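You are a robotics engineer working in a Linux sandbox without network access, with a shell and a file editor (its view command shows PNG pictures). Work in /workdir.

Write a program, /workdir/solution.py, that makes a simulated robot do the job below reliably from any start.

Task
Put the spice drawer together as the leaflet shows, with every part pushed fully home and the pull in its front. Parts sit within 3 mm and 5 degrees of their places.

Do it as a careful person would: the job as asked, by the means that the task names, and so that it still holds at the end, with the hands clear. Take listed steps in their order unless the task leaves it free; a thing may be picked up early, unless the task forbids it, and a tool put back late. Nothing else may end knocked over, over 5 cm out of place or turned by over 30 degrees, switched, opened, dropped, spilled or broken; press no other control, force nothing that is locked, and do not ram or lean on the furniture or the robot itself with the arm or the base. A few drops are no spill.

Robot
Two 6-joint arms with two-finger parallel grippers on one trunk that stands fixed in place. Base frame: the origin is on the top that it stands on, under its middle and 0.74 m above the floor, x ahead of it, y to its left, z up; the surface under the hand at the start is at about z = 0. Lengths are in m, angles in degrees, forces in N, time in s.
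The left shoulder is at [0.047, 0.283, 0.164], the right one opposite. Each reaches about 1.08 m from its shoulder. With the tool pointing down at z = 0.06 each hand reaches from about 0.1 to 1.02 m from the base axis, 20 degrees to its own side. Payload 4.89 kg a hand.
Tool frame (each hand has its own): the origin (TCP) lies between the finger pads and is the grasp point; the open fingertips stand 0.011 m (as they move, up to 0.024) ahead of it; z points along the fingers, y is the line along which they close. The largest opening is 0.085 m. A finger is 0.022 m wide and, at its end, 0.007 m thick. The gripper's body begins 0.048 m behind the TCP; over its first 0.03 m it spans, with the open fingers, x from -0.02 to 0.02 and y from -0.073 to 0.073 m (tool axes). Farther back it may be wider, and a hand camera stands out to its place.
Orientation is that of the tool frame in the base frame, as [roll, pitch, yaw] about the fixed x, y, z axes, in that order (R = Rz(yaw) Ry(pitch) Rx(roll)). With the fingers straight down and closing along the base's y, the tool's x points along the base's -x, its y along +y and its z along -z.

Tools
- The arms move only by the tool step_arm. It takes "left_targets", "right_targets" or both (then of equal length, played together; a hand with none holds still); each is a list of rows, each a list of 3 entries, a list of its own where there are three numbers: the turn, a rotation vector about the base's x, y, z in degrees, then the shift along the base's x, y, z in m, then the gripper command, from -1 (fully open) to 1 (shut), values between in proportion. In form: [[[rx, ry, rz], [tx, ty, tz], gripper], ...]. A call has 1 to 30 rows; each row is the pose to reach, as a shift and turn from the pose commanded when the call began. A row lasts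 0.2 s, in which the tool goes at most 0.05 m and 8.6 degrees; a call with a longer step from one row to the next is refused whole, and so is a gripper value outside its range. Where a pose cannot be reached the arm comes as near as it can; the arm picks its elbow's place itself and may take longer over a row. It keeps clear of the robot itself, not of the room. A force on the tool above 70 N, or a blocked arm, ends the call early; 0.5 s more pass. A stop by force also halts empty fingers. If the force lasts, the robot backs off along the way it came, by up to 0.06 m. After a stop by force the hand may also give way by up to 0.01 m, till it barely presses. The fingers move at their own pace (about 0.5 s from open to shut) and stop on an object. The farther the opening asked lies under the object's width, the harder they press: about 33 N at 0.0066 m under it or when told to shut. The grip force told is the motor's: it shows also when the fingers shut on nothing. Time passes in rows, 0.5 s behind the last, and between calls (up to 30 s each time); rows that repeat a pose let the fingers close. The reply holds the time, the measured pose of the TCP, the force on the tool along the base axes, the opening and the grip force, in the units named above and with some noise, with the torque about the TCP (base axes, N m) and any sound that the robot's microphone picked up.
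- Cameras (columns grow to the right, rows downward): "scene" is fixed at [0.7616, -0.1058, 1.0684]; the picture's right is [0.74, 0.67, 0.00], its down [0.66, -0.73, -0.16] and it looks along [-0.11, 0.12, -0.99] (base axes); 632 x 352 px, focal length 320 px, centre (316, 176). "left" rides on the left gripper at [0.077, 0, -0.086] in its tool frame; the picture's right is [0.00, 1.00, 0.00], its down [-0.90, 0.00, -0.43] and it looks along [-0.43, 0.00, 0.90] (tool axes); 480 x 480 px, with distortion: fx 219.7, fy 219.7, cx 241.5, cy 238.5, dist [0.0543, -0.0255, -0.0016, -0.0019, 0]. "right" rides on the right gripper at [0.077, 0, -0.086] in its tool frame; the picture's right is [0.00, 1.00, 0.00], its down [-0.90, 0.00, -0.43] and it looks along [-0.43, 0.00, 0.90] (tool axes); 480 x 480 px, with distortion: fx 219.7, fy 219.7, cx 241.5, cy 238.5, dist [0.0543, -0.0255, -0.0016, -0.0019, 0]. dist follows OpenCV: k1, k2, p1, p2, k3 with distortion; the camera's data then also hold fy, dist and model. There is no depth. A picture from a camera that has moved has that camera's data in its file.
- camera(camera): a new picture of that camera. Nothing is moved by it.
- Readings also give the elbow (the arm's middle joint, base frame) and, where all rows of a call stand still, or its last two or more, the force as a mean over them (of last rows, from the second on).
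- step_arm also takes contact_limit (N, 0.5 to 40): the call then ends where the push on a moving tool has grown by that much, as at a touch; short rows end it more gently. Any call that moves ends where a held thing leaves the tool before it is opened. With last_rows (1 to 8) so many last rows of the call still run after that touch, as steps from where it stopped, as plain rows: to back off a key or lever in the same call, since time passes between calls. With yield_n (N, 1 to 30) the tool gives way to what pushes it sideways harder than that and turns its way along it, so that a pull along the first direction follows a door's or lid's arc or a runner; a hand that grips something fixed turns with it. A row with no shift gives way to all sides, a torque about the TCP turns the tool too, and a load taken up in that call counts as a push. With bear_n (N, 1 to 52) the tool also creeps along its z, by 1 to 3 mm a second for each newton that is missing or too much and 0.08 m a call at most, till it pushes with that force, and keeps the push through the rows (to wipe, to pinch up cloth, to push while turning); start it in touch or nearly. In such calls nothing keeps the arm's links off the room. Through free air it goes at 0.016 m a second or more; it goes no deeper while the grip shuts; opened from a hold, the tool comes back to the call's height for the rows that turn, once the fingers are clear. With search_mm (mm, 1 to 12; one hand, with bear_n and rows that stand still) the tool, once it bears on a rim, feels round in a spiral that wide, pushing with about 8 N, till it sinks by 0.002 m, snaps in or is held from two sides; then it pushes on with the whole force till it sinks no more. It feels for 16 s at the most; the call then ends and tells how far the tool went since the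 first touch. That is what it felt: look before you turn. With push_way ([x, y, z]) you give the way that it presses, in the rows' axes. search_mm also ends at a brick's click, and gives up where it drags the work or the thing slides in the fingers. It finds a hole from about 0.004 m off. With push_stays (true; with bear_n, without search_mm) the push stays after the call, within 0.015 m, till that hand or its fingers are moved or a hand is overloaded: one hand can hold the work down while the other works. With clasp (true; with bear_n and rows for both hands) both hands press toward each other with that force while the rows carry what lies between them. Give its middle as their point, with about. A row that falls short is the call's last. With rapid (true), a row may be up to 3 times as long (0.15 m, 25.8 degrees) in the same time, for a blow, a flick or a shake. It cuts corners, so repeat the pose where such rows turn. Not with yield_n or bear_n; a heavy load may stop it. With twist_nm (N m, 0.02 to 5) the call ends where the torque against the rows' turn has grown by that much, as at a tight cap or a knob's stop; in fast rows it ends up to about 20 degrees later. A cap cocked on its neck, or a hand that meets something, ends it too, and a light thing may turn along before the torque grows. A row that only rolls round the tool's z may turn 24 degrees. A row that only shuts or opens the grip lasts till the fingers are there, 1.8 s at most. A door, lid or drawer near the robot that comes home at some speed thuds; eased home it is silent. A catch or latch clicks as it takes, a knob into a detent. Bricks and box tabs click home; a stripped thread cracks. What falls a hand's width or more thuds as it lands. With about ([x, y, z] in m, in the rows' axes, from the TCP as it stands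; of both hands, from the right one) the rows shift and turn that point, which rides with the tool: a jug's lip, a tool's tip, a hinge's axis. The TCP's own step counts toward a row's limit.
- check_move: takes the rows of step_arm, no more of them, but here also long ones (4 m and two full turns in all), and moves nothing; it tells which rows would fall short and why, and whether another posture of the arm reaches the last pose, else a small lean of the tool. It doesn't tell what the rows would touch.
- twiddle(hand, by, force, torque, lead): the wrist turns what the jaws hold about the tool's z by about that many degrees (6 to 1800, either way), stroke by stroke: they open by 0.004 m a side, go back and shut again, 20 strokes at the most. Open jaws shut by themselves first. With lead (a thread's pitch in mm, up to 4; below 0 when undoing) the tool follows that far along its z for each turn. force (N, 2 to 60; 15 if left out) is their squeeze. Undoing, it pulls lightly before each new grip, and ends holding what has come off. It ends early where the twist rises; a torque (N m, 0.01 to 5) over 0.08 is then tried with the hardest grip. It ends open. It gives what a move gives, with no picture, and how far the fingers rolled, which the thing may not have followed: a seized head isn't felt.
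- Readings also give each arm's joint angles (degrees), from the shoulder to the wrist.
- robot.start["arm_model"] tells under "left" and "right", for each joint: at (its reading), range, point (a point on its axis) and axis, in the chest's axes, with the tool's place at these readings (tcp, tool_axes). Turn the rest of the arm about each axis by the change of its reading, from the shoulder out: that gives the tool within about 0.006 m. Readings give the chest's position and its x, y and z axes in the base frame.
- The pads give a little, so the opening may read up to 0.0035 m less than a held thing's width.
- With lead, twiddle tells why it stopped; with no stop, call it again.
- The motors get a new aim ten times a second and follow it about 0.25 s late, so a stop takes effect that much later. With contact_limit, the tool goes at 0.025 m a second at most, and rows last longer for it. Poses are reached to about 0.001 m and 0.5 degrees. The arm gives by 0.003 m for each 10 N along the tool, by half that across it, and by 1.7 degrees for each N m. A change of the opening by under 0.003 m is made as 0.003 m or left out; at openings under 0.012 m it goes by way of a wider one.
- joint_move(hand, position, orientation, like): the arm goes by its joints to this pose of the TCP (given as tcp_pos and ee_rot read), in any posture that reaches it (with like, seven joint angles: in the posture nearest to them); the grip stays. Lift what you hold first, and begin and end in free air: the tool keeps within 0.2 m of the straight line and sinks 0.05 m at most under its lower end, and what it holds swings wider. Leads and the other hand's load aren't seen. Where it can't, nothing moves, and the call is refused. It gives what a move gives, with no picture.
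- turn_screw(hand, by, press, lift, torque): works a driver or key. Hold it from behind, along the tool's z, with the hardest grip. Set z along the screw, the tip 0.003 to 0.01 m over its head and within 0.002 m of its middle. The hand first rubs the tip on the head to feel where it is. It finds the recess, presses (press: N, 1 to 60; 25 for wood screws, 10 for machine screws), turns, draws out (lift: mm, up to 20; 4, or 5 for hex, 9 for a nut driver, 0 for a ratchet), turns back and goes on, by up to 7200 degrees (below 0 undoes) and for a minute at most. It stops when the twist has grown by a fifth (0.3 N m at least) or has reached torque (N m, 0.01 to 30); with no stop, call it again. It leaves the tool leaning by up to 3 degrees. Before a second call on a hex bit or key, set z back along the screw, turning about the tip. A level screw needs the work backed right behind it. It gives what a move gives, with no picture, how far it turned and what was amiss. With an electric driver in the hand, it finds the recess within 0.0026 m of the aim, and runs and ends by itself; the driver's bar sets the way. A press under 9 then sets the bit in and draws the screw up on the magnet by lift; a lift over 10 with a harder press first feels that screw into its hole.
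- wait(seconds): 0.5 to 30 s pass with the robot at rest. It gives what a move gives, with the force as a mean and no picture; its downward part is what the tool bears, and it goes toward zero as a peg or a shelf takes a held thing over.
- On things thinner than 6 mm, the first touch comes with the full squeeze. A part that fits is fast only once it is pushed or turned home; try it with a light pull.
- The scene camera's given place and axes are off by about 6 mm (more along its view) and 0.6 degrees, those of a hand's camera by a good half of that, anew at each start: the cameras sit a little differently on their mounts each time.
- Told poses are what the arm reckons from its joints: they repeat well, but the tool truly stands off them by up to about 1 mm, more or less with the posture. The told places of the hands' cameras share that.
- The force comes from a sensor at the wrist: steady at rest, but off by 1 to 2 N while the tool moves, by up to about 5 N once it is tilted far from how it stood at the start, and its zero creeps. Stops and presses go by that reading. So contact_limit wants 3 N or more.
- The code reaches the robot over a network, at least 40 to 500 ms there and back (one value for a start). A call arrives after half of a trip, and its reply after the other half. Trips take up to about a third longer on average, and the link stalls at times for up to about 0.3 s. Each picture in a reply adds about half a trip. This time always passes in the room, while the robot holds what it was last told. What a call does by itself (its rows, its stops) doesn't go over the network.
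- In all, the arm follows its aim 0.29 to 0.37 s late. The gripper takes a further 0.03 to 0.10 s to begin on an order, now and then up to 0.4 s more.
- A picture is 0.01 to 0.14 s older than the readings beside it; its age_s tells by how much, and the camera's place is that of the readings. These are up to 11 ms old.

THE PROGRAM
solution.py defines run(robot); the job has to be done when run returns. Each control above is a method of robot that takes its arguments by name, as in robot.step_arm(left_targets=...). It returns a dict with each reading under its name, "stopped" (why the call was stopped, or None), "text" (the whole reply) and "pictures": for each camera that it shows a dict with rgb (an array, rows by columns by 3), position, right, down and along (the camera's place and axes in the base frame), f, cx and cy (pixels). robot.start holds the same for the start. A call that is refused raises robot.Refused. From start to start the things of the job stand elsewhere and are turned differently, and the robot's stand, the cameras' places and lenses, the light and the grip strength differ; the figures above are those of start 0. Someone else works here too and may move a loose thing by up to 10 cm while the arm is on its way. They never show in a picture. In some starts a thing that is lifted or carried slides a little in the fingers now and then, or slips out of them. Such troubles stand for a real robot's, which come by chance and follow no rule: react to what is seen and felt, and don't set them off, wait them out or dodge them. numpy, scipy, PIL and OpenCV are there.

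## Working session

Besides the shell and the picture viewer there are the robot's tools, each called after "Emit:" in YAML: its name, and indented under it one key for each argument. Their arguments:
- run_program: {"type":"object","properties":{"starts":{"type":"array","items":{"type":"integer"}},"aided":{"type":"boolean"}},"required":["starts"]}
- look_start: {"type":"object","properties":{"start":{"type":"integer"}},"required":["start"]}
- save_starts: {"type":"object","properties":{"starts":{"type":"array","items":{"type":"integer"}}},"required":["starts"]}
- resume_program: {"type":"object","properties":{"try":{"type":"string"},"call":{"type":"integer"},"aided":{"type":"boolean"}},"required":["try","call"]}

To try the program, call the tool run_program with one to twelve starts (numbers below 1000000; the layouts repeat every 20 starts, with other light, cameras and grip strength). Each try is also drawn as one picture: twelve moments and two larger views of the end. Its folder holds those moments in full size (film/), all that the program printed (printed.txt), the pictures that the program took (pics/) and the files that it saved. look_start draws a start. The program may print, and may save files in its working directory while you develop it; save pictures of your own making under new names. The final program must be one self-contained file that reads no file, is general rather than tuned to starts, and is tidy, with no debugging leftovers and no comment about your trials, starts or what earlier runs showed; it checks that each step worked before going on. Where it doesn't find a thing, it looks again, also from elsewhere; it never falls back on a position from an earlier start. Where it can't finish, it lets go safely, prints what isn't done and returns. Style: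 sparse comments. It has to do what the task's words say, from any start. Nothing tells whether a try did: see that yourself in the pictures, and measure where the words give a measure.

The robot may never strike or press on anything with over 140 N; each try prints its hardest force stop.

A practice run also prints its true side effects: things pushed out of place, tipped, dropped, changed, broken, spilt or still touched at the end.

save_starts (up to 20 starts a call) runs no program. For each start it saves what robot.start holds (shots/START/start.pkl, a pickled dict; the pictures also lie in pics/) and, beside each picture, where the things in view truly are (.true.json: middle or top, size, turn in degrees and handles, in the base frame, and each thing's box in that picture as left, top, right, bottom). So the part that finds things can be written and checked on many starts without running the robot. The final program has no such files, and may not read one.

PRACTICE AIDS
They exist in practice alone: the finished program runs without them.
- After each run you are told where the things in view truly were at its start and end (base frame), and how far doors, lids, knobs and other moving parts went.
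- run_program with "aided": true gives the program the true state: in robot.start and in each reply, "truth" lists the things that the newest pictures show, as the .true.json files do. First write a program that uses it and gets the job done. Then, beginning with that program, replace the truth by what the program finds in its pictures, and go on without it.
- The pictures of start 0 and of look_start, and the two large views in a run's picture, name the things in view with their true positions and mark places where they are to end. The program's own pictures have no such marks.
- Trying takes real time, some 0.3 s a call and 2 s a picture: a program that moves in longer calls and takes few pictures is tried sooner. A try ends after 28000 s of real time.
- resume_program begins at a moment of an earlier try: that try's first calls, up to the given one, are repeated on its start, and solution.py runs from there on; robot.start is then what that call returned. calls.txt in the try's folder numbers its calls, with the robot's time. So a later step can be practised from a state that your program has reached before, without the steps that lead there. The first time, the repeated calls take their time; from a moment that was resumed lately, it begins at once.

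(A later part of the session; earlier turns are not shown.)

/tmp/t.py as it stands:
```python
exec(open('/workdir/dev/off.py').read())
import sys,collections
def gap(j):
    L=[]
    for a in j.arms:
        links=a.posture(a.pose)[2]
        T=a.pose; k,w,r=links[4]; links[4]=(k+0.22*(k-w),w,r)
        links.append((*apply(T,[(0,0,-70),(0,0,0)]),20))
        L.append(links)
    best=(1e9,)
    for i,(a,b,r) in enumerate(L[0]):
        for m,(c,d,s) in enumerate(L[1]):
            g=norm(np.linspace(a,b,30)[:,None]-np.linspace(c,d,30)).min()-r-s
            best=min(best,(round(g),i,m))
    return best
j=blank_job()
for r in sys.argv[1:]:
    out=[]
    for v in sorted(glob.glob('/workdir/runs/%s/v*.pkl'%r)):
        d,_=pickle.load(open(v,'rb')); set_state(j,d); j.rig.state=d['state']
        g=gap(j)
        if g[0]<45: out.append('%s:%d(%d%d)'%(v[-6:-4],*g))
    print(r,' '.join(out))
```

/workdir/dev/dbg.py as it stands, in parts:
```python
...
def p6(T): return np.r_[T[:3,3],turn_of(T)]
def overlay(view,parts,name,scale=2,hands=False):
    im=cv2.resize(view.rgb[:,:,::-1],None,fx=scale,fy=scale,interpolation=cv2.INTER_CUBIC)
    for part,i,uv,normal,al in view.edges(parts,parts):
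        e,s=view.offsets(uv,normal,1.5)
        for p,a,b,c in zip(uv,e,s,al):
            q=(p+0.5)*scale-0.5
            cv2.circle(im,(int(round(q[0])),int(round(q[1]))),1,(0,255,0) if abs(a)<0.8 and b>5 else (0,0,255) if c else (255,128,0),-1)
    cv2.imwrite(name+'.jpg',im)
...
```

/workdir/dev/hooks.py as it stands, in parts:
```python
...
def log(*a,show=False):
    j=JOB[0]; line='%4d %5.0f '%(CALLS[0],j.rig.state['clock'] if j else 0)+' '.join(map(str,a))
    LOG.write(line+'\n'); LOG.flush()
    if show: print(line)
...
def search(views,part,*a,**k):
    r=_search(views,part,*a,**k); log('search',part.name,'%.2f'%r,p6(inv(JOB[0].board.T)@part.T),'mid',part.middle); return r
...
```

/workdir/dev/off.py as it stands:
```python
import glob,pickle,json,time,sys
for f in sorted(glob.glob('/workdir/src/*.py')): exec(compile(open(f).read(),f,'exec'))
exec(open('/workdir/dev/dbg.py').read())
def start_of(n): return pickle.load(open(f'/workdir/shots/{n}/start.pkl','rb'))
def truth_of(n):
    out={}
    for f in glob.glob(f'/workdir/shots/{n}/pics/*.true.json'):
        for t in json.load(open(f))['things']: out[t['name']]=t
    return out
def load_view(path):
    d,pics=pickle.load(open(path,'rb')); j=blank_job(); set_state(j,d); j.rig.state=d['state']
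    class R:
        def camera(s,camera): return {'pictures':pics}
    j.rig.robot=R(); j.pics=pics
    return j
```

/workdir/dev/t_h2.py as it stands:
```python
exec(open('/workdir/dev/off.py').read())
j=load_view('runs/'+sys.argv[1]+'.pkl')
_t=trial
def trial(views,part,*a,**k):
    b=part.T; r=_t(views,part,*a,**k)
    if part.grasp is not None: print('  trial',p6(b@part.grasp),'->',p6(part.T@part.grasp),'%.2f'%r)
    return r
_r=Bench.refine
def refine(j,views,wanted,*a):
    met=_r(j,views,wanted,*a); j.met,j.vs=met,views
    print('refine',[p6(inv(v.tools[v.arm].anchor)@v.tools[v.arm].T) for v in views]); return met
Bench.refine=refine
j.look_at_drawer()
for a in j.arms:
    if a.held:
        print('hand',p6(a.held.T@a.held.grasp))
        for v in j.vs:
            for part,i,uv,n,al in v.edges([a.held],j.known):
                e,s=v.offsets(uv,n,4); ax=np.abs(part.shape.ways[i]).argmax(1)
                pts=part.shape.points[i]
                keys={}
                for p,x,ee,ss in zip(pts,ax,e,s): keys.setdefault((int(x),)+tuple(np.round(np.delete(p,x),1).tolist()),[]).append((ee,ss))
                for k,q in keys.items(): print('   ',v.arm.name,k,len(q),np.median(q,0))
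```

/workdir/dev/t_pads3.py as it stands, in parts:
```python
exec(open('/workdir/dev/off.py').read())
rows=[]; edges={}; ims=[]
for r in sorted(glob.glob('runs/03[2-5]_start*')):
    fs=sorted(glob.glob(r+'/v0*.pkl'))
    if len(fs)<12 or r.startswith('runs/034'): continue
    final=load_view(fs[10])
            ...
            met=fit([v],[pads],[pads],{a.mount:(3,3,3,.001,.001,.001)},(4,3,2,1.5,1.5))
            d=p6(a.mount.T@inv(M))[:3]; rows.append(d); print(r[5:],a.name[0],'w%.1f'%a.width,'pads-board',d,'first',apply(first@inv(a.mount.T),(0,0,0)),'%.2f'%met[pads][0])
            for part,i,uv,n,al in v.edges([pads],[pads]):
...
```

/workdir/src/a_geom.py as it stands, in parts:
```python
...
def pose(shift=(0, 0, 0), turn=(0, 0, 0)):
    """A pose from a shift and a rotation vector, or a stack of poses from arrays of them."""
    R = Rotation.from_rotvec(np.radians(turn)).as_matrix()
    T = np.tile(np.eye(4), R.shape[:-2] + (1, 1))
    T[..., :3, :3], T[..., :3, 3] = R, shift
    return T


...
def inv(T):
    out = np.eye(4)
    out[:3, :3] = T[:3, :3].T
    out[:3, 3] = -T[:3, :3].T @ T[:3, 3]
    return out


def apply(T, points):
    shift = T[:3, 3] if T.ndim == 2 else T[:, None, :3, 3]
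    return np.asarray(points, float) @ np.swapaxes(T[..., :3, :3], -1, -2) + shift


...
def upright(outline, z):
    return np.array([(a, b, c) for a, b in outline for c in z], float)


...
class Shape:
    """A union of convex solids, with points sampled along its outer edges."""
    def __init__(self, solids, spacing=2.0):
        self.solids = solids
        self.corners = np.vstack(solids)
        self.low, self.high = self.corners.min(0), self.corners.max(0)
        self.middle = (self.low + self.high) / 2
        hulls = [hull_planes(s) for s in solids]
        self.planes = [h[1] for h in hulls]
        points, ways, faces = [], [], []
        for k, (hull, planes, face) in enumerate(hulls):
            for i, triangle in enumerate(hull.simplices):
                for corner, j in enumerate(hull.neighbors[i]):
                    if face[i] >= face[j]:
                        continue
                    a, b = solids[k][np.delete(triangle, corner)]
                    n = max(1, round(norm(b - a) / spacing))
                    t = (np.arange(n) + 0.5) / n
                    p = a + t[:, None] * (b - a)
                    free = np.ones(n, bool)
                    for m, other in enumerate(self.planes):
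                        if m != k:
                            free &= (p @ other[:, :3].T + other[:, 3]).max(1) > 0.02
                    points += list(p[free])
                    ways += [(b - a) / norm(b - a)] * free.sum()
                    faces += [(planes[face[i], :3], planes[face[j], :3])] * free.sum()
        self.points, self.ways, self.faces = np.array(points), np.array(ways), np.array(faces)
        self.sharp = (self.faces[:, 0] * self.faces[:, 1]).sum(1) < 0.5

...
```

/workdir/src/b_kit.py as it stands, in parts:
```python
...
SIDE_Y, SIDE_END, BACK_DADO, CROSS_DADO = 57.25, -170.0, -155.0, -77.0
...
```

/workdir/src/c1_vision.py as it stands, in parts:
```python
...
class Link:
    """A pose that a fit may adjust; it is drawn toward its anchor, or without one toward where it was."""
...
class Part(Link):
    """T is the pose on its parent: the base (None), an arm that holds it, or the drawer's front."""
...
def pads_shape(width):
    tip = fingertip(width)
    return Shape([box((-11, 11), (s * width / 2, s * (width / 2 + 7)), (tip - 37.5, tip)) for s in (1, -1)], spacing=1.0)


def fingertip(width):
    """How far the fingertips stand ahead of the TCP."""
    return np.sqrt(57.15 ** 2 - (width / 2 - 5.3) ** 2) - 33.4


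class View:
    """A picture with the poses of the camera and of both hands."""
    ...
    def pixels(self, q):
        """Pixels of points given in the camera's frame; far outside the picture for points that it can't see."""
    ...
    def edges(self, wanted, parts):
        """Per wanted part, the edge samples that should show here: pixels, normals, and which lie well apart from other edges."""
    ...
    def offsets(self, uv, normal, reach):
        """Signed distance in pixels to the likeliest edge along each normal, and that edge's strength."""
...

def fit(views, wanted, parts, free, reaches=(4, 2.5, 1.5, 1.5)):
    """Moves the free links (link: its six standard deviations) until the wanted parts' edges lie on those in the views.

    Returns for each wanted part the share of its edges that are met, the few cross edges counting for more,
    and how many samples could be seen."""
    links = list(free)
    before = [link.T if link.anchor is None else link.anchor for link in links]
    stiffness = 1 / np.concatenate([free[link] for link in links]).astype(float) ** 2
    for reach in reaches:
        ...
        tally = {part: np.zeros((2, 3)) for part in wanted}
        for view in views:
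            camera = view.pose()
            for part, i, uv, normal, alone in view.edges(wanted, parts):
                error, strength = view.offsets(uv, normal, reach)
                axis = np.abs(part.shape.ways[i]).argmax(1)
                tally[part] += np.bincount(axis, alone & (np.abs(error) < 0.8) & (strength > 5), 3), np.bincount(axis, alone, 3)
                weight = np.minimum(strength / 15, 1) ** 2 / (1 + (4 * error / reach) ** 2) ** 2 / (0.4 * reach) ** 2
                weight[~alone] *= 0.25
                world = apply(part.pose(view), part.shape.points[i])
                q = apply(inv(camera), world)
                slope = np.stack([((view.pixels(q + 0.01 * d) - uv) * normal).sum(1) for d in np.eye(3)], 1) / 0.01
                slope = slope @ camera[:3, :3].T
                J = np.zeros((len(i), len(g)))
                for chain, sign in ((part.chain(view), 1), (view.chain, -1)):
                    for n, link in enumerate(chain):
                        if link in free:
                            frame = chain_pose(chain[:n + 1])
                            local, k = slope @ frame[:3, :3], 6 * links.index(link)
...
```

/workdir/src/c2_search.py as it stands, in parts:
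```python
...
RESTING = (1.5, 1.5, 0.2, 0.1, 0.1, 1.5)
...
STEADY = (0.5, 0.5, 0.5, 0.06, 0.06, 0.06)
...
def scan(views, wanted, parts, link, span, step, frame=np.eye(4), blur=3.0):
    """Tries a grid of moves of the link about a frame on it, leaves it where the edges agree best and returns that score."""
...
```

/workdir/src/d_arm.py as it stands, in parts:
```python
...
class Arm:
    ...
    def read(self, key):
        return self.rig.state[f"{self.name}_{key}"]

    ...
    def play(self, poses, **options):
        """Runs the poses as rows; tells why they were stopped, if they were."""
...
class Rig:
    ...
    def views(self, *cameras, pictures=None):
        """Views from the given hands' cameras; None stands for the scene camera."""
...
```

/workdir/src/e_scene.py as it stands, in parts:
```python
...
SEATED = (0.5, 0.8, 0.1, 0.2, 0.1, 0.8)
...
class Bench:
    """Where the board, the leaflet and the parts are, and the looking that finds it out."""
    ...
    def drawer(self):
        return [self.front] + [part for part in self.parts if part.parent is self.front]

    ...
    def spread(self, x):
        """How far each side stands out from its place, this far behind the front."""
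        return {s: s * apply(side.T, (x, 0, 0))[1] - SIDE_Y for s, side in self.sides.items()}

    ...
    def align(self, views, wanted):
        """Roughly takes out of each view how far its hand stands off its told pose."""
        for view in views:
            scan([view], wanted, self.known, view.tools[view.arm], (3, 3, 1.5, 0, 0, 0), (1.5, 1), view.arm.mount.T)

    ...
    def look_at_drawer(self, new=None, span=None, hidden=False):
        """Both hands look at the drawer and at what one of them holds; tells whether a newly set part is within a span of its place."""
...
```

View /workdir/v/m.jpg

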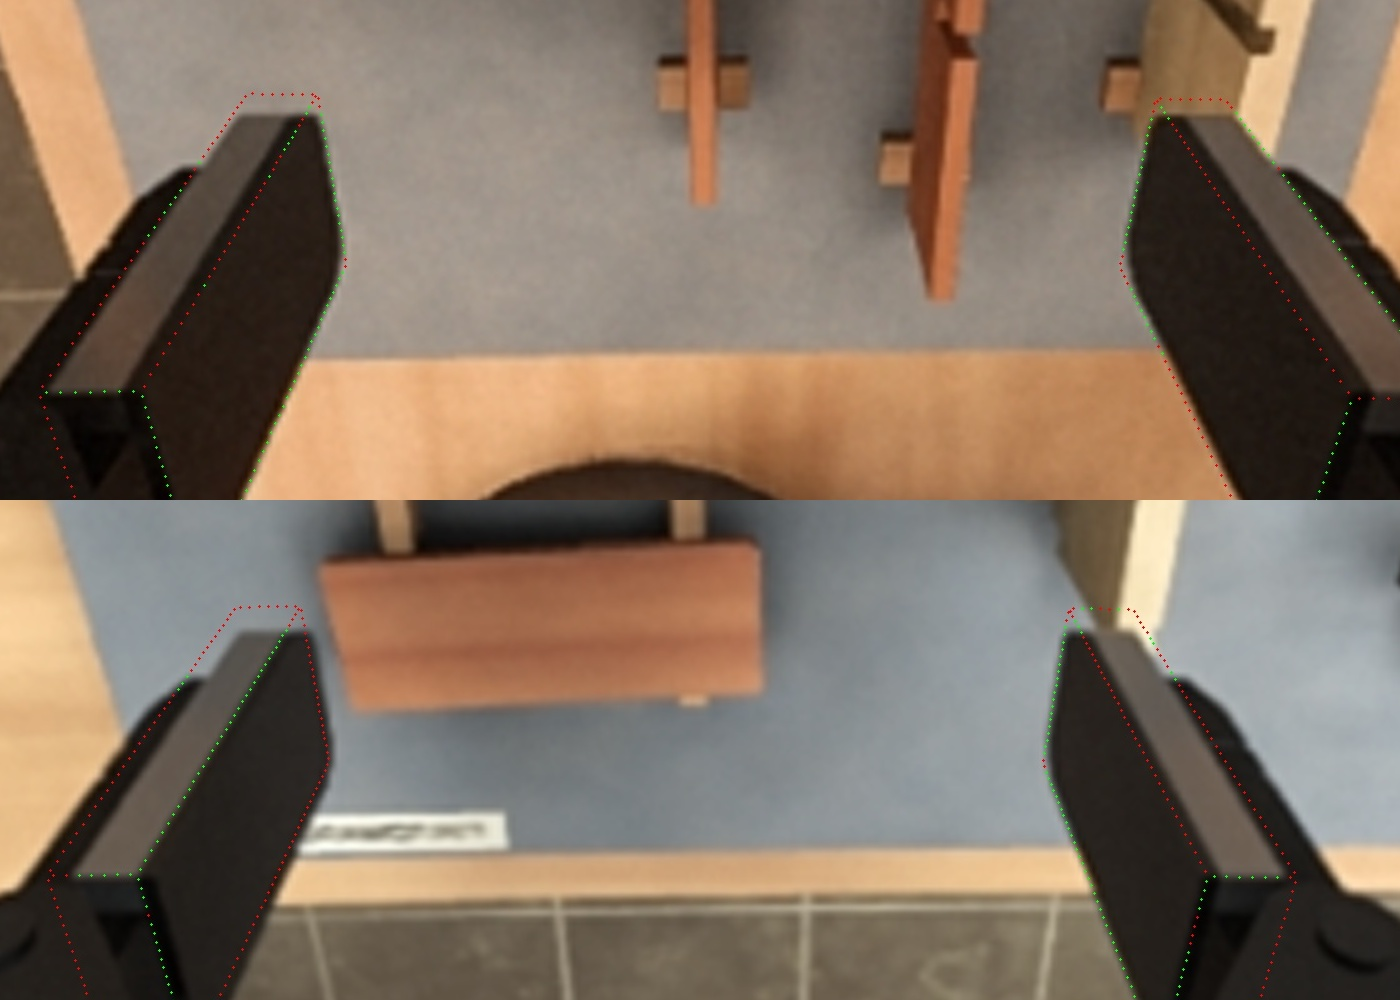

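```bash
cd /workdir && cat > dev/t_lens.py <<'E'
exec(open('/workdir/dev/off.py').read())
for f in sys.argv[1:]:
    out=[]
    for k in (0.99,0.995,1,1.005,1.01):
        j=load_view('runs/'+f+'.pkl'); vs=j.rig.views(*j.arms); row=[]
        for v in vs:
            v.focal=v.focal*k
            j.align([v],j.drawer)
            L=v.tools[v.arm]; L.anchor=None
            fit([v],j.drawer[:3],j.known,{L:(3,3,3,1,1,1),**{p:p.play(SEATED) for p in j.drawer[1:3]}},(4,3,2,1.5,1.5))
            e=np.concatenate([np.where(al&(s>8),e,np.nan) for p,i,uv,n,al in v.edges(j.drawer[:3],j.known) for e,s in [v.offsets(uv,n,1.5)]])
            row.append('%.3f z%+.1f'%(np.nanmean(np.minimum(np.abs(e),1)),(inv(v.arm.pose)@L.T)[2,3]))
        out.append(' '.join(row))
    print(f,[round(v.picture['f'],1) for v in vs],' | '.join(out))
E
python3 dev/t_lens.py 035_start84/v038 035_start84/v036 035_start84/v033 033_start61/v040 033_start61/v036 035_start81/v036 035_start79/v036
```

```text
035_start84/v038 [219.7, 219.7] 0.131 z+2.0 0.151 z+1.7 | 0.128 z+1.3 0.145 z+1.0 | 0.127 z+0.6 0.134 z+0.1 | 0.124 z-0.0 0.130 z-0.5 | 0.124 z-0.7 0.130 z-1.2
035_start84/v036 [219.7, 219.7] 0.199 z+1.9 0.132 z+1.8 | 0.199 z+1.3 0.126 z+0.9 | 0.203 z+0.6 0.125 z+0.2 | 0.201 z+0.0 0.121 z-0.6 | 0.213 z-0.6 0.123 z-1.3
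035_start84/v033 [219.7, 219.7] 0.161 z+1.4 0.150 z+1.7 | 0.157 z+1.0 0.152 z+0.9 | 0.152 z+0.5 0.157 z+0.1 | 0.149 z-0.1 0.172 z-0.8 | 0.149 z-0.6 0.181 z-1.7
033_start61/v040 [219.7, 219.7] 0.215 z+0.9 0.143 z+0.7 | 0.215 z+0.3 0.140 z-0.1 | 0.217 z-0.3 0.139 z-0.9 | 0.222 z-0.9 0.136 z-1.7 | 0.222 z-1.6 0.138 z-2.5
033_start61/v036 [219.7, 219.7] 0.198 z+1.9 0.152 z+1.1 | 0.188 z+1.1 0.155 z+0.3 | 0.180 z+0.4 0.155 z-0.6 | 0.173 z-0.4 0.163 z-1.4 | 0.176 z-1.1 0.171 z-2.3
035_start81/v036 [219.7, 219.7] 0.197 z+1.0 0.143 z+1.4 | 0.191 z+0.4 0.137 z+0.7 | 0.193 z-0.2 0.131 z-0.2 | 0.195 z-0.8 0.132 z-1.1 | 0.197 z-1.5 0.132 z-1.9Traceback (most recent call last):
  File "/workdir/dev/t_lens.py", line 5, in <module>
    j=load_view('runs/'+f+'.pkl'); vs=j.rig.views(*j.arms); row=[]
                                      ~~~~~~~~~~~^^^^^^^^^
  File "/workdir/src/d_arm.py", line 210, in views
    picture = (pictures or self.robot.camera(camera=name)["pictures"])[name]
              ~~~~~~~~~~~~~~~~~~~~~~~~~~~~~~~~~~~~~~~~~~~~~~~~~~~~~~~~^^^^^^
KeyError: 'right'
```

```bash
cd /workdir && python3 - <<'E'
import pickle,glob
for n in range(20):
    try: s=pickle.load(open(f'shots/{n}/start.pkl','rb'))
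    except Exception: continue
    print(n,[(round(s['pictures'][c]['f'],1),round(s['pictures'][c]['cx'],1),round(s['pictures'][c]['cy'],1),s['pictures'][c].get('dist',[0])[0]) for c in ('left','right','scene')])
    if n>3: break
E
cat > dev/t_lens2.py <<'E'
exec(open('/workdir/dev/off.py').read())
for r in sys.argv[1:]:
    fs=sorted(glob.glob('runs/'+r+'/v0*.pkl')); res={}
    for k in (0.99,0.995,1,1.005,1.01):
        j=load_view(fs[8]); vs=[]
        for f in fs[:8]:
            d,pics=pickle.load(open(f,'rb')); j.rig.state=d['state']
            if len(pics)==1: vs+=j.rig.views(*[a for a in j.arms if a.name in pics],pictures=pics)
        for v in vs: v.focal=v.focal*k
        free={j.board:(5,5,.3,.05,.05,1),**{a.mount:(3,3,3,.5,.5,.5) for a in j.arms},**{v.tools[v.arm]:STEADY for v in vs},**{p:p.play(RESTING) for p in j.known}}
        W=j.known+[j.board]
        fit(vs,W,W,free,(4,3,2.5,1.5,1.5,1.5))
        for a in j.arms:
            e=np.concatenate([np.where(al&(s>8),e,np.nan) for v in vs if v.arm is a for p,i,uv,n,al in v.edges(W,W) for e,s in [v.offsets(uv,n,1.5)]])
            sh=np.array([p6(inv(v.tools[a].anchor)@v.tools[a].T) for v in vs if v.arm is a])
            res.setdefault(a.name,[]).append('%.3f/%.2f z%+.1f'%(np.nanmean(np.minimum(np.abs(e),1)),np.sqrt((sh[:,:3]**2).mean()),(inv(a.told_mount)@a.mount.T)[2,3]))
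    for a,q in res.items(): print(r,a[0],' | '.join(q))
E
python3 dev/t_lens2.py 035_start84 033_start61 035_start81 033_start70
```

```text
0 [(219.7, 241.5, 238.5, np.float64(0.0543)), (219.7, 241.5, 238.5, np.float64(0.0543)), (320.2, 316.0, 176.0, 0)]
1 [(219.7, 241.5, 238.5, np.float64(0.0543)), (219.7, 241.5, 238.5, np.float64(0.0543)), (451.5, 316.0, 176.0, 0)]
2 [(219.7, 241.5, 238.5, np.float64(0.0543)), (219.7, 241.5, 238.5, np.float64(0.0543)), (454.3, 316.0, 176.0, 0)]
3 [(219.7, 241.5, 238.5, np.float64(0.0543)), (219.7, 241.5, 238.5, np.float64(0.0543)), (483.6, 316.0, 176.0, 0)]
4 [(219.7, 241.5, 238.5, np.float64(0.0543)), (219.7, 241.5, 238.5, np.float64(0.0543)), (344.2, 316.0, 176.0, 0)]
035_start84 l 0.239/0.48 z+0.9 | 0.226/0.53 z-0.1 | 0.225/0.57 z-1.1 | 0.230/0.59 z-2.0 | 0.246/0.61 z-3.0
035_start84 r 0.228/0.39 z+10.0 | 0.221/0.44 z+9.1 | 0.208/0.49 z+8.1 | 0.210/0.52 z+7.1 | 0.222/0.53 z+6.1
033_start61 l 0.260/0.18 z+2.4 | 0.242/0.19 z+1.4 | 0.234/0.22 z+0.4 | 0.236/0.29 z-0.6 | 0.249/0.31 z-1.6
033_start61 r 0.250/0.26 z+4.1 | 0.252/0.24 z+3.2 | 0.240/0.23 z+2.2 | 0.239/0.27 z+1.1 | 0.246/0.29 z+0.1
035_start81 l 0.260/0.40 z+1.7 | 0.241/0.44 z+0.7 | 0.228/0.48 z-0.3 | 0.231/0.51 z-1.3 | 0.243/0.52 z-2.3
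035_start81 r 0.235/0.39 z+0.6 | 0.223/0.42 z-0.4 | 0.221/0.47 z-1.4 | 0.223/0.50 z-2.4 | 0.242/0.52 z-3.4
033_start70 l 0.247/0.19 z-7.2 | 0.227/0.20 z-8.2 | 0.217/0.22 z-9.2 | 0.220/0.24 z-10.3 | 0.231/0.28 z-11.3
033_start70 r 0.259/0.22 z+6.2 | 0.252/0.19 z+5.2 | 0.244/0.21 z+4.2 | 0.248/0.25 z+3.2 | 0.257/0.29 z+2.2
```

```bash
cd /workdir && cat > dev/t_h3.py <<'E'
exec(open('/workdir/dev/off.py').read())
j=load_view('runs/'+sys.argv[1]+'.pkl')
_r=Bench.refine
def refine(j,views,wanted,*a):
    met=_r(j,views,wanted,*a); j.met,j.vs=met,views; return met
Bench.refine=refine
j.look_at_drawer()
a=[a for a in j.arms if a.held][0]; p=a.held; est=p.T
ims=[]
for x,z in eval(sys.argv[2]):
    T=est@p.grasp; T[0,3],T[2,3]=x,z; p.T=T@inv(p.grasp); print(x,z)
    for v in j.vs:
        for part,i,uv,n,al in v.edges([a.held],j.known):
            e,s=v.offsets(uv,n,4); ax=np.abs(part.shape.ways[i]).argmax(1); keys={}
            for q,x,ee,ss in zip(part.shape.points[i],ax,e,s): keys.setdefault((int(x),)+tuple(np.round(np.delete(q,x),1).tolist()),[]).append((ee,ss))
            print('   ',v.arm.name,' '.join('%s:%d:%.1f'%(k,len(q),np.median(q,0)[0]) for k,q in keys.items()))
            if v.arm is not a:
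                overlay(v,j.known,'v/p',5); c=(uv.mean(0)*5).astype(int); ims.append(cv2.imread('v/p.jpg')[max(c[1]-350,0):max(c[1]-350,0)+700,c[0]-600:c[0]+600])
cv2.imwrite('v/m.jpg',np.vstack(ims))
E
python3 dev/t_h3.py 035_start84/v038 "[(0.2,0),(2.4,-0.5)]"
```

```text
0.2 0
    left (1, -2.9, 35.7):22:-0.2 (1, 2.9, 35.7):18:0.1 (0, 54.6, 0.0):3:-0.9 (2, -2.9, 54.6):18:-0.1 (2, 2.9, 54.6):18:-0.3 (0, 54.6, 35.7):3:1.3
    right (1, 2.9, 0.0):36:0.5 (0, -54.6, 0.0):3:2.8 (2, 2.9, -54.6):12:-1.9 (2, -2.9, -54.6):2:-1.4 (1, -2.9, 35.7):12:0.9 (2, 2.9, -3.4):9:1.2 (1, 2.9, 35.7):25:-1.5 (0, 3.4, 0.0):1:2.2 (2, 2.9, 3.4):9:2.8 (1, 2.9, 18.0):3:0.8
2.4 -0.5
    left (1, -2.9, 35.7):24:-0.3 (1, 2.9, 35.7):19:0.0 (0, 54.6, 0.0):3:-4.3 (2, -2.9, 54.6):18:0.0 (2, 2.9, 54.6):18:0.3 (0, 54.6, 35.7):3:4.0
    right (1, 2.9, 0.0):34:-0.0 (0, -54.6, 0.0):3:-1.7 (2, 2.9, -54.6):13:0.8 (2, -2.9, -54.6):3:1.6 (1, -2.9, 35.7):12:-0.2 (2, 2.9, -3.4):9:-0.1 (1, 2.9, 35.7):24:-0.5 (0, 3.4, 0.0):1:-0.7 (2, 2.9, 3.4):9:0.3 (1, 2.9, 18.0):3:0.5Traceback (most recent call last):
  File "/workdir/dev/t_h3.py", line 19, in <module>
    cv2.imwrite('v/m.jpg',np.vstack(ims))
                          ~~~~~~~~~^^^^^
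    return _nx.concatenate(arrs, 0, dtype=dtype, casting=casting)
           ~~~~~~~~~~~~~~~^^^^^^^^^^^^^^^^^^^^^^^^^^^^^^^^^^^^^^^
ValueError: all the input array dimensions except for the concatenation axis must match exactly, but along dimension 1, the array at index 0 has size 1091 and the array at index 1 has size 1083
```

View /workdir/v/m.jpg

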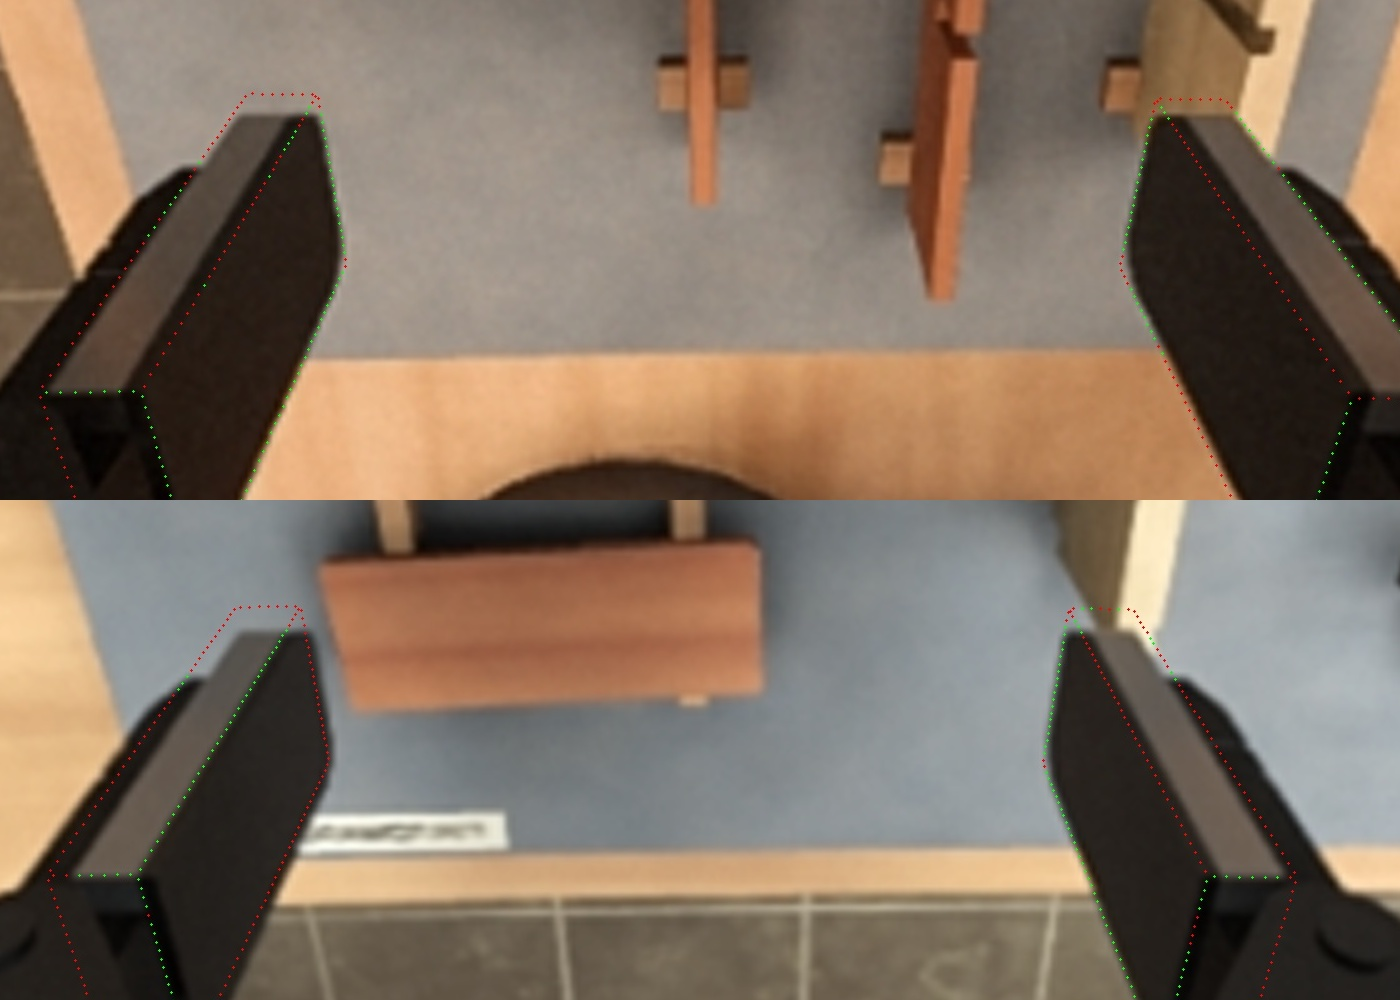

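```bash
cd /workdir && python3 - <<'E'
p='src/a_geom.py'; s=open(p).read()
s=s.replace("points, ways, faces = [], [], []","points, ways, faces, edges = [], [], [], []")
s=s.replace("""                    points += list(p[free])
""","""                    edges += [len(points)] * free.sum()
                    points += list(p[free])
""")
s=s.replace("self.points, self.ways, self.faces = np.array(points), np.array(ways), np.array(faces)","self.points, self.ways, self.faces, self.edges = map(np.array, (points, ways, faces, edges))")
open(p,'w').write(s)
p='src/c1_vision.py'; s=open(p).read()
s=s.replace("""                weight[~alone] *= 0.25
""","""                weight[~alone] *= 0.25
                weight *= EDGE_WEIGHT(np.bincount(part.shape.edges[i])[part.shape.edges[i]])
""")
s=s.replace("def fit(views","EDGE_WEIGHT = lambda n: 1\n\n\ndef fit(views")
open(p,'w').write(s)
E
cat > dev/t_bench.py <<'E'
exec(open('/workdir/dev/off.py').read())
import re
from multiprocessing import Pool
def cases():
    out=[]
    for r in sorted(glob.glob('runs/03[2-5]_start*')):
        fresh=False
        for l in open(r+'/log.txt'):
            if 'CHOOSE' in l: fresh=True; name=l.split('CHOOSE ')[1][:5]
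            m=re.search(r' look (\d+) ',l)
            if m: n=int(m.group(1))
            if 'in hand' in l and fresh: fresh=False; out.append((r+'/v%03d.pkl'%n,name))
    return out
_r=Bench.refine
def refine(j,views,wanted,*a):
    met=_r(j,views,wanted,*a); j.met,j.vs=met,views; return met
Bench.refine=refine
def one(c):
    j=load_view(c[0]); a=[a for a in j.arms if a.held][0]; p=a.held; T0=p.T
    try: j.look_at_drawer()
    except Trouble: pass
    return c,p6(p.T@inv(T0)),p6(inv(j.front.T@p.home)@p.pose()),j.met[p][0],list(j.spread(BACK_DADO).values())
if __name__=='__main__':
    exec(sys.argv[2]); C=[c for c in cases() if re.search(sys.argv[3] if len(sys.argv)>3 else '.',c[1])]
    with Pool(2) as P: R=P.map(one,C)
    pickle.dump(R,open('v/bench_%s.pkl'%sys.argv[1],'wb'))
    for name in ('right','left ','back','long','short','first','secon','third','pull'):
        q=[r for r in R if r[0][1].startswith(name)]
        if not q: continue
        d=np.array([r[1] for r in q]); med=np.median(d,0); ok=np.abs(d-med).max(1)<4
        print(name,len(q),'med',med,'sd',d[ok].std(0),'score %.2f'%np.mean([r[3] for r in q]),[(r[0][0][9:-4],r[1][[0,2,4]].round(1).tolist()) for r in q if np.abs(r[1]-med)[[0,2,4]].max()>1.5])
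E
export OMP_NUM_THREADS=1; time python3 dev/t_bench.py base "pass" "short|long|back"; time python3 dev/t_bench.py w1 "EDGE_WEIGHT=lambda n:12/(n+3)" "short|long|back"
```

```text
back 9 med [ 0.22 -0.07 -0.34 -0.1  -0.01 -0.02] sd [0.39 0.39 0.38 0.15 0.15 0.12] score 0.80 [('start66/v034', [-0.2, 14.3, 0.1])]
long 10 med [ 0.16  0.13 -0.49 -0.21  0.08  0.1 ] sd [0.41 0.28 1.11 0.22 0.16 0.09] score 0.90 [('start66/v037', [0.5, 2.0, -0.1]), ('start74/v034', [0.4, 16.3, 0.1]), ('start79/v037', [0.4, 2.1, -0.0])]
short 14 med [ 0.25 -0.13 -0.57  0.07  0.1   0.07] sd [1.   0.38 0.52 0.23 0.97 0.18] score 0.80 [('start79/v040', [-0.3, 0.2, 3.6]), ('start81/v039', [-1.2, 1.3, 4.7]), ('start84/v038', [2.2, -0.5, 0.3]), ('start84/v078', [2.6, -0.6, 0.7]), ('start84/v118', [2.6, -0.4, -0.1])]
back 9 med [ 0.36 -0.06 -0.45 -0.11  0.07 -0.03] sd [0.34 0.38 0.4  0.11 0.07 0.13] score 0.81 [('start66/v034', [-0.2, 14.2, 0.2])]
long 10 med [ 0.21  0.21 -0.47 -0.12  0.11  0.12] sd [0.34 0.28 1.16 0.15 0.18 0.09] score 0.88 [('start66/v037', [0.5, 1.9, -0.1]), ('start74/v034', [0.5, 16.3, 0.1]), ('start79/v037', [0.3, 2.2, 0.0])]
short 14 med [ 0.27 -0.09 -0.65  0.06  0.02  0.08] sd [0.88 0.38 0.49 0.26 0.98 0.17] score 0.79 [('start79/v040', [-0.3, 0.1, 3.5]), ('start81/v039', [-1.8, 0.7, 4.9]), ('start84/v038', [2.9, -0.1, 0.2]), ('start84/v078', [2.1, -0.8, 0.8])]
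real	0m19.748s
user	0m34.884s
sys	0m0.473s

real	0m19.925s
user	0m35.522s
sys	0m0.421s
```

```bash
cd /workdir && cat > dev/t_pads4.py <<'E'
exec(open('/workdir/dev/off.py').read())
ims=[]
for r in sys.argv[1:]:
    fs=sorted(glob.glob('runs/'+r+'/v0*.pkl')); final=load_view(fs[10])
    for f in (fs[0],fs[5]):
        j=load_view(f)
        for a,b in zip(j.arms,final.arms):
            if a.name not in j.pics: continue
            pads=Part('pads',pads_shape(a.width)); pads.parent=a; a.mount.T=b.mount.T
            v=View(j.pics[a.name],a,{a:Link(a.pose)},{})
            overlay(v,[pads],'v/p',5); im=cv2.imread('v/p.jpg'); u,w=(v.pixels(apply(inv(a.mount.T),(0,0,0)))*5).astype(int)
            ims.append(np.hstack([im[w-170:w+260,u-750:u-380],im[w-170:w+260,u+380:u+750]]))
cv2.imwrite('v/m.jpg',np.vstack([np.hstack(ims[k:k+2]) for k in range(0,len(ims),2)]))
E
python3 dev/t_pads4.py 035_start84 033_start79 033_start61
```

```text
(no output)
```

View /workdir/v/m.jpg

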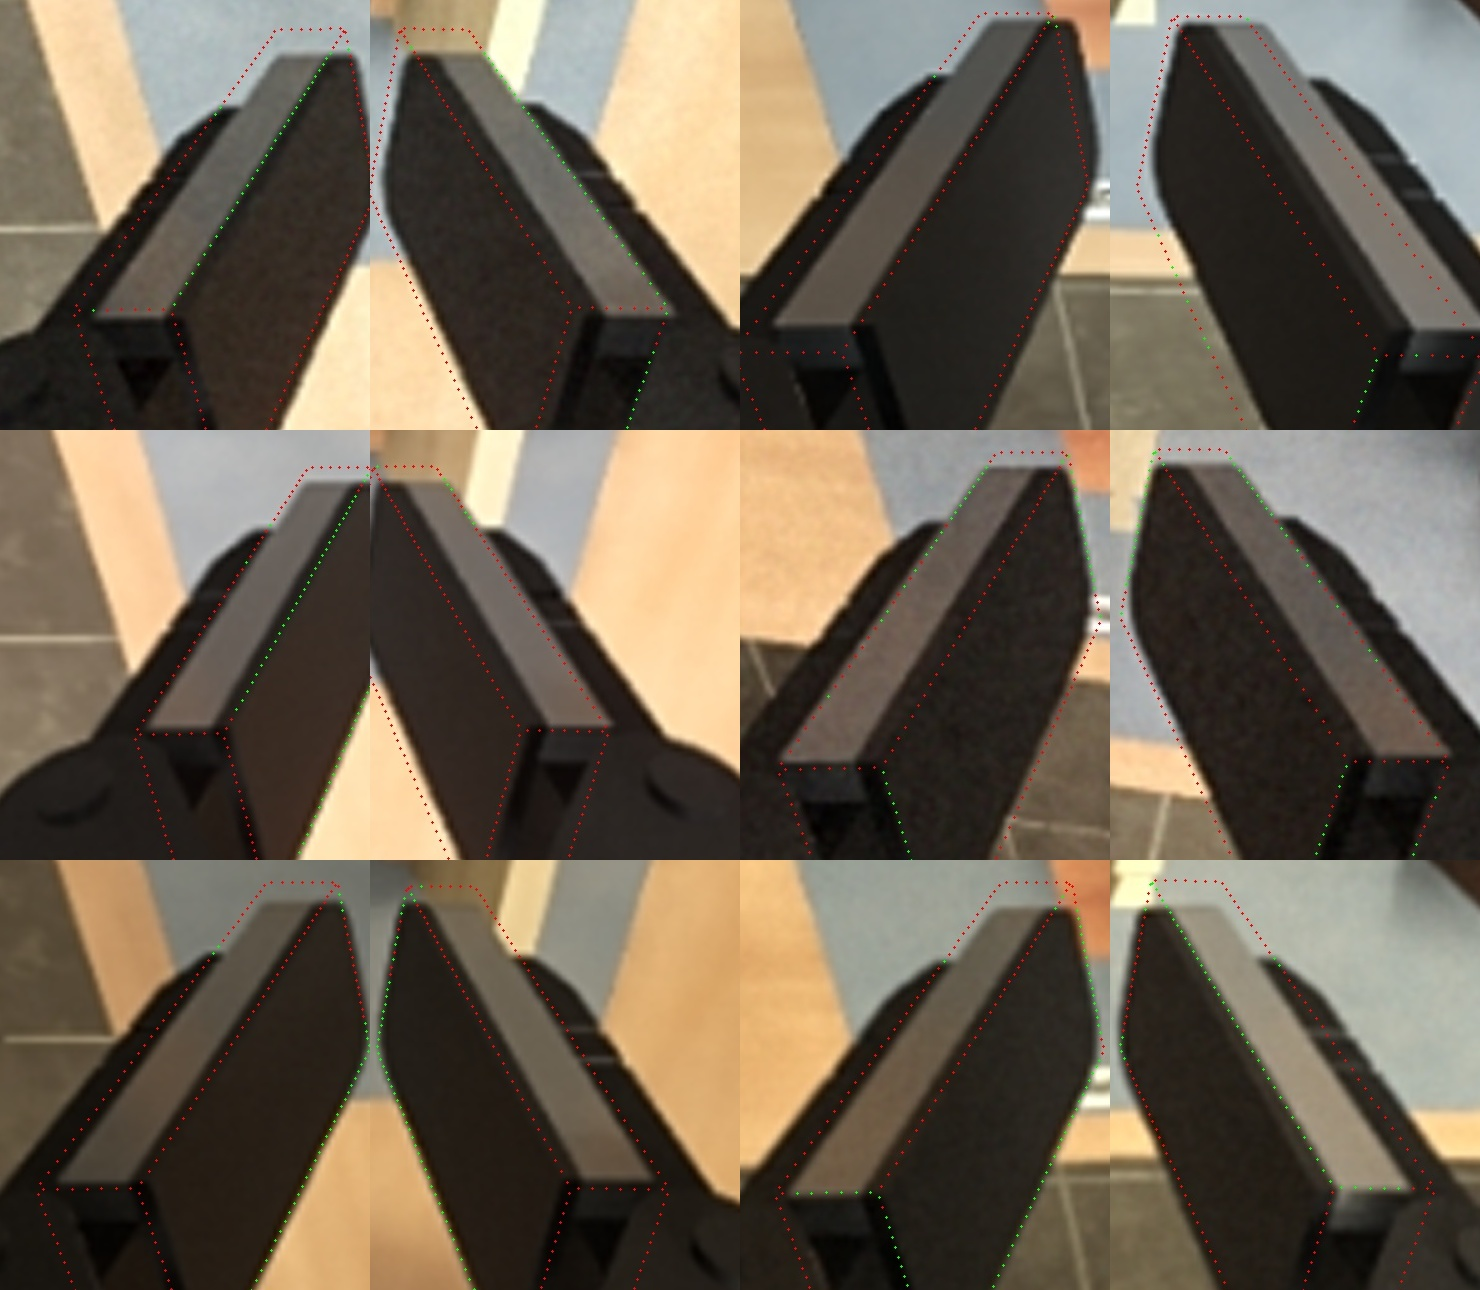

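```bash
cd /workdir && export OMP_NUM_THREADS=1; for s in "(1,1,1,.2,.2,.2)" "(2,2,2,.5,.5,.5)"; do echo $s; sed "s/^j=load_view/STEADY=$s\nj=load_view/" dev/t_h2.py > /tmp/t.py; python3 /tmp/t.py 035_start84/v038 | head -6;  python3 dev/t_bench.py s1 "STEADY=$s" "short|long|back"; done
```

```text
(1,1,1,.2,.2,.2)
refine [array([ 1.09, -0.23,  0.85,  0.08,  0.01, -0.03]), array([-0.26, -1.06, -1.18,  0.06,  0.03, -0.04])]
  trial [ 0.14  0.35  0.01  0.01 -0.14  0.21] -> [ 0.23  0.68  0.02  0.17 -0.12 -0.05] 0.61
  trial [ 0.99  0.75 -1.5   0.01  0.96  0.21] -> [ 1.79  0.75 -0.77  0.22  0.34 -0.07] 0.73
refine [array([ 1.32, -0.39,  0.73, -0.02,  0.01, -0.03]), array([-0.35, -0.93, -1.15,  0.07,  0.05, -0.03])]
hand [ 1.66  0.72 -0.79  0.24  0.26 -0.06]
    left (1, -2.9, 35.7) 23 [-0.23 35.75]
back 9 med [ 0.15 -0.03  0.07 -0.1  -0.01 -0.  ] sd [0.33 0.37 0.22 0.2  0.11 0.1 ] score 0.76 [('start66/v034', [-0.2, 14.3, 0.1])]
long 10 med [ 0.37  0.14 -0.61 -0.15 -0.    0.06] sd [0.3  0.26 1.16 0.21 0.16 0.1 ] score 0.87 [('start66/v037', [0.6, 1.9, -0.1]), ('start74/v034', [0.4, 16.3, 0.0]), ('start79/v037', [0.5, 2.0, -0.1])]
short 14 med [ 0.21 -0.1  -0.78  0.05  0.17  0.1 ] sd [0.47 0.37 0.59 0.22 0.97 0.19] score 0.82 [('start79/v040', [-0.3, 0.1, 3.6]), ('start81/v039', [-1.1, 1.1, 4.8])]
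(2,2,2,.5,.5,.5)
refine [array([ 0.77, -0.19,  0.85,  0.12, -0.03, -0.04]), array([-0.28, -1.34, -1.49,  0.08,  0.03, -0.06])]
  trial [ 0.14  0.35  0.01  0.01 -0.14  0.21] -> [ 0.22  0.66  0.01  0.18 -0.13 -0.01] 0.73
  trial [ 1.06  0.75 -1.4   0.01  0.46  0.21] -> [ 1.54  0.75 -0.78  0.15  0.09 -0.06] 0.73
refine [array([ 1.21, -0.36,  0.58,  0.07, -0.1 , -0.07]), array([-0.22, -1.14, -1.53,  0.09, -0.  , -0.08])]
hand [ 0.52  0.75 -0.61  0.23 -0.19 -0.1 ]
    left (1, -2.9, 35.7) 23 [-0.29 34.58]
back 9 med [ 0.16 -0.02  0.09 -0.08  0.    0.02] sd [0.32 0.36 0.2  0.18 0.1  0.11] score 0.77 [('start66/v034', [-0.2, 14.3, 0.1])]
long 10 med [ 0.31  0.18 -0.65 -0.05 -0.    0.11] sd [0.28 0.25 0.94 0.21 0.17 0.1 ] score 0.86 [('start66/v037', [0.5, 1.8, -0.0]), ('start74/v034', [0.5, 16.3, -0.0])]
short 14 med [ 0.23 -0.06 -0.62  0.05 -0.01  0.08] sd [0.27 0.37 0.49 0.22 1.05 0.18] score 0.79 [('start79/v040', [-0.0, -0.2, 3.8]), ('start81/v039', [-1.4, 0.5, 4.9])]
```

```bash
cd /workdir && cat > dev/t_pads5.py <<'E'
exec(open('/workdir/dev/off.py').read())
from multiprocessing import Pool
def shape(width,P):
    y0,s,t,top,tip,c,xc=P; z=fingertip(width)
    pts=np.vstack([upright([(-11,y0),(xc,y0),(xc,t),(-11,t)],(z+top,z+tip)),upright([(11,s),(11,t)],(z+top,z+tip-c))])+(0,width/2,0)
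    return Shape([pts*(1,k,1) for k in (1,-1)],spacing=1.0)
data=[]
for r in sorted(glob.glob('runs/03[2-5]_start*')):
    fs=sorted(glob.glob(r+'/v0*.pkl'))
    if len(fs)<12 or r.startswith('runs/034'): continue
    final=load_view(fs[10])
    for f in (fs[0],fs[5]):
        j=load_view(f)
        for a,b in zip(j.arms,final.arms):
            if a.name in j.pics:
                a.mount.T=b.mount.T; v=View(j.pics[a.name],a,{a:Link(a.pose)},{}); data.append([r[5:],a,v,b.mount.T])
P=np.array([0,1.3,7,-37.5,0,3,8.])
def resid(P,a,v,idx=None):
    pads=Part('pads',shape(a.width,P)); pads.parent=a
    return pads,v.edges([pads],[pads])[0]
for it in range(4):
    rows=[]; edges={}; ims=[]; sc=[]
    for r,a,v,M in data:
        pads=Part('pads',shape(a.width,P)); pads.parent=a
        if it==0: scan([v],[pads],[pads],a.mount,(4,4,4,0,0,0),(1,1),blur=2)
        met=fit([v],[pads],[pads],{a.mount:(3,3,3,.001,.001,.001)},(3,2,1.5,1.5)); sc.append(met[pads][0])
        rows.append(p6(a.mount.T@inv(M))[:3])
        for part,i,uv,n,al in v.edges([pads],[pads]):
            e,s=v.offsets(uv,n,2); w=part.shape.ways[i]; pts=part.shape.points[i]*1; pts[:,1]=np.abs(pts[:,1])-a.width/2; pts[:,2]-=fingertip(a.width)
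            T=inv(a.mount.T)
            sl=np.stack([((v.pixels(apply(T,part.shape.points[i]+0.01*d*np.c_[np.ones(len(i)),np.sign(part.shape.points[i][:,1]),np.ones(len(i))]))-uv)*n).sum(1)/0.01 for d in np.eye(3)],1)
            for k in np.unique(part.shape.edges[i]):
                m=part.shape.edges[i]==k; sg=np.sign(sl[m].sum(0)[np.abs(sl[m].sum(0)).argmax()])
                edges.setdefault(tuple(np.round(pts[m].mean(0)).astype(int).tolist()),[]).append((m.sum(),sg*np.median(e[m]),np.median(s[m]),*sg*sl[m].mean(0)))
        if len(ims)<4 and r[-2:] in('84','61'): overlay(v,[pads],'v/p',5); im=cv2.imread('v/p.jpg'); u,w=(v.pixels(apply(inv(a.mount.T),(0,0,0)))*5).astype(int); ims.append(np.hstack([im[w-170:w+360,u-730:u-340],im[w-170:w+360,u+340:u+730]]))
    rows=np.array(rows); print('P',P,'pads-board',np.median(rows,0),rows.std(0),'score',np.mean(sc),np.min(sc))
    if it in(0,3):
        for k,q in sorted(edges.items()):
            if len(q)>20: print('  ',k,len(q),np.median(q,0),np.std(np.array(q)[:,1]).round(2))
    if len(sys.argv)>1: P=np.array(eval(sys.argv[1]))
    else: break
cv2.imwrite('v/m.jpg',np.vstack([np.hstack(ims[k:k+2]) for k in range(0,4,2)]))
E
python3 dev/t_pads5.py
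```

```text
P [  0.    1.3   7.  -37.5   0.    3.    8. ] pads-board [-0.33 -0.24 -0.4 ] [0.77 0.67 0.51] score 0.6326952583498988 0.5772968759184489
   (-11, 0, -19) 84 [38.    0.04 58.27  0.92  1.9   0.  ] 0.13
   (-11, 4, -38) 84 [ 7.    0.37 15.41  1.61  0.    2.36] 0.49
   (-2, 0, -38) 84 [19.   -0.31  9.23  0.    2.49 -1.77] 0.3
   (-2, 0, 0) 84 [19.    0.07 54.41  0.    1.81 -0.79] 0.16
   (0, 7, -38) 84 [22.   -1.39  0.    0.    2.48 -2.06] 1.87
   (10, 1, -38) 84 [ 3.   -0.19  8.57  0.88 -2.04  2.47] 1.15
   (10, 1, -2) 84 [ 4.   -0.25 47.42  1.47 -0.49  1.25] 0.28
   (11, 1, -20) 84 [34.    0.07 27.94  1.31  1.97  0.  ] 0.14
   (11, 4, -38) 84 [ 6.   -0.1  27.26  1.99  0.    2.18] 0.33
   (11, 4, -3) 84 [ 6.   -0.74 32.11  1.63  0.    1.14] 0.31
   (11, 7, -20) 84 [34.   -1.02 30.75  1.44  1.91 -0.  ] 0.14
```

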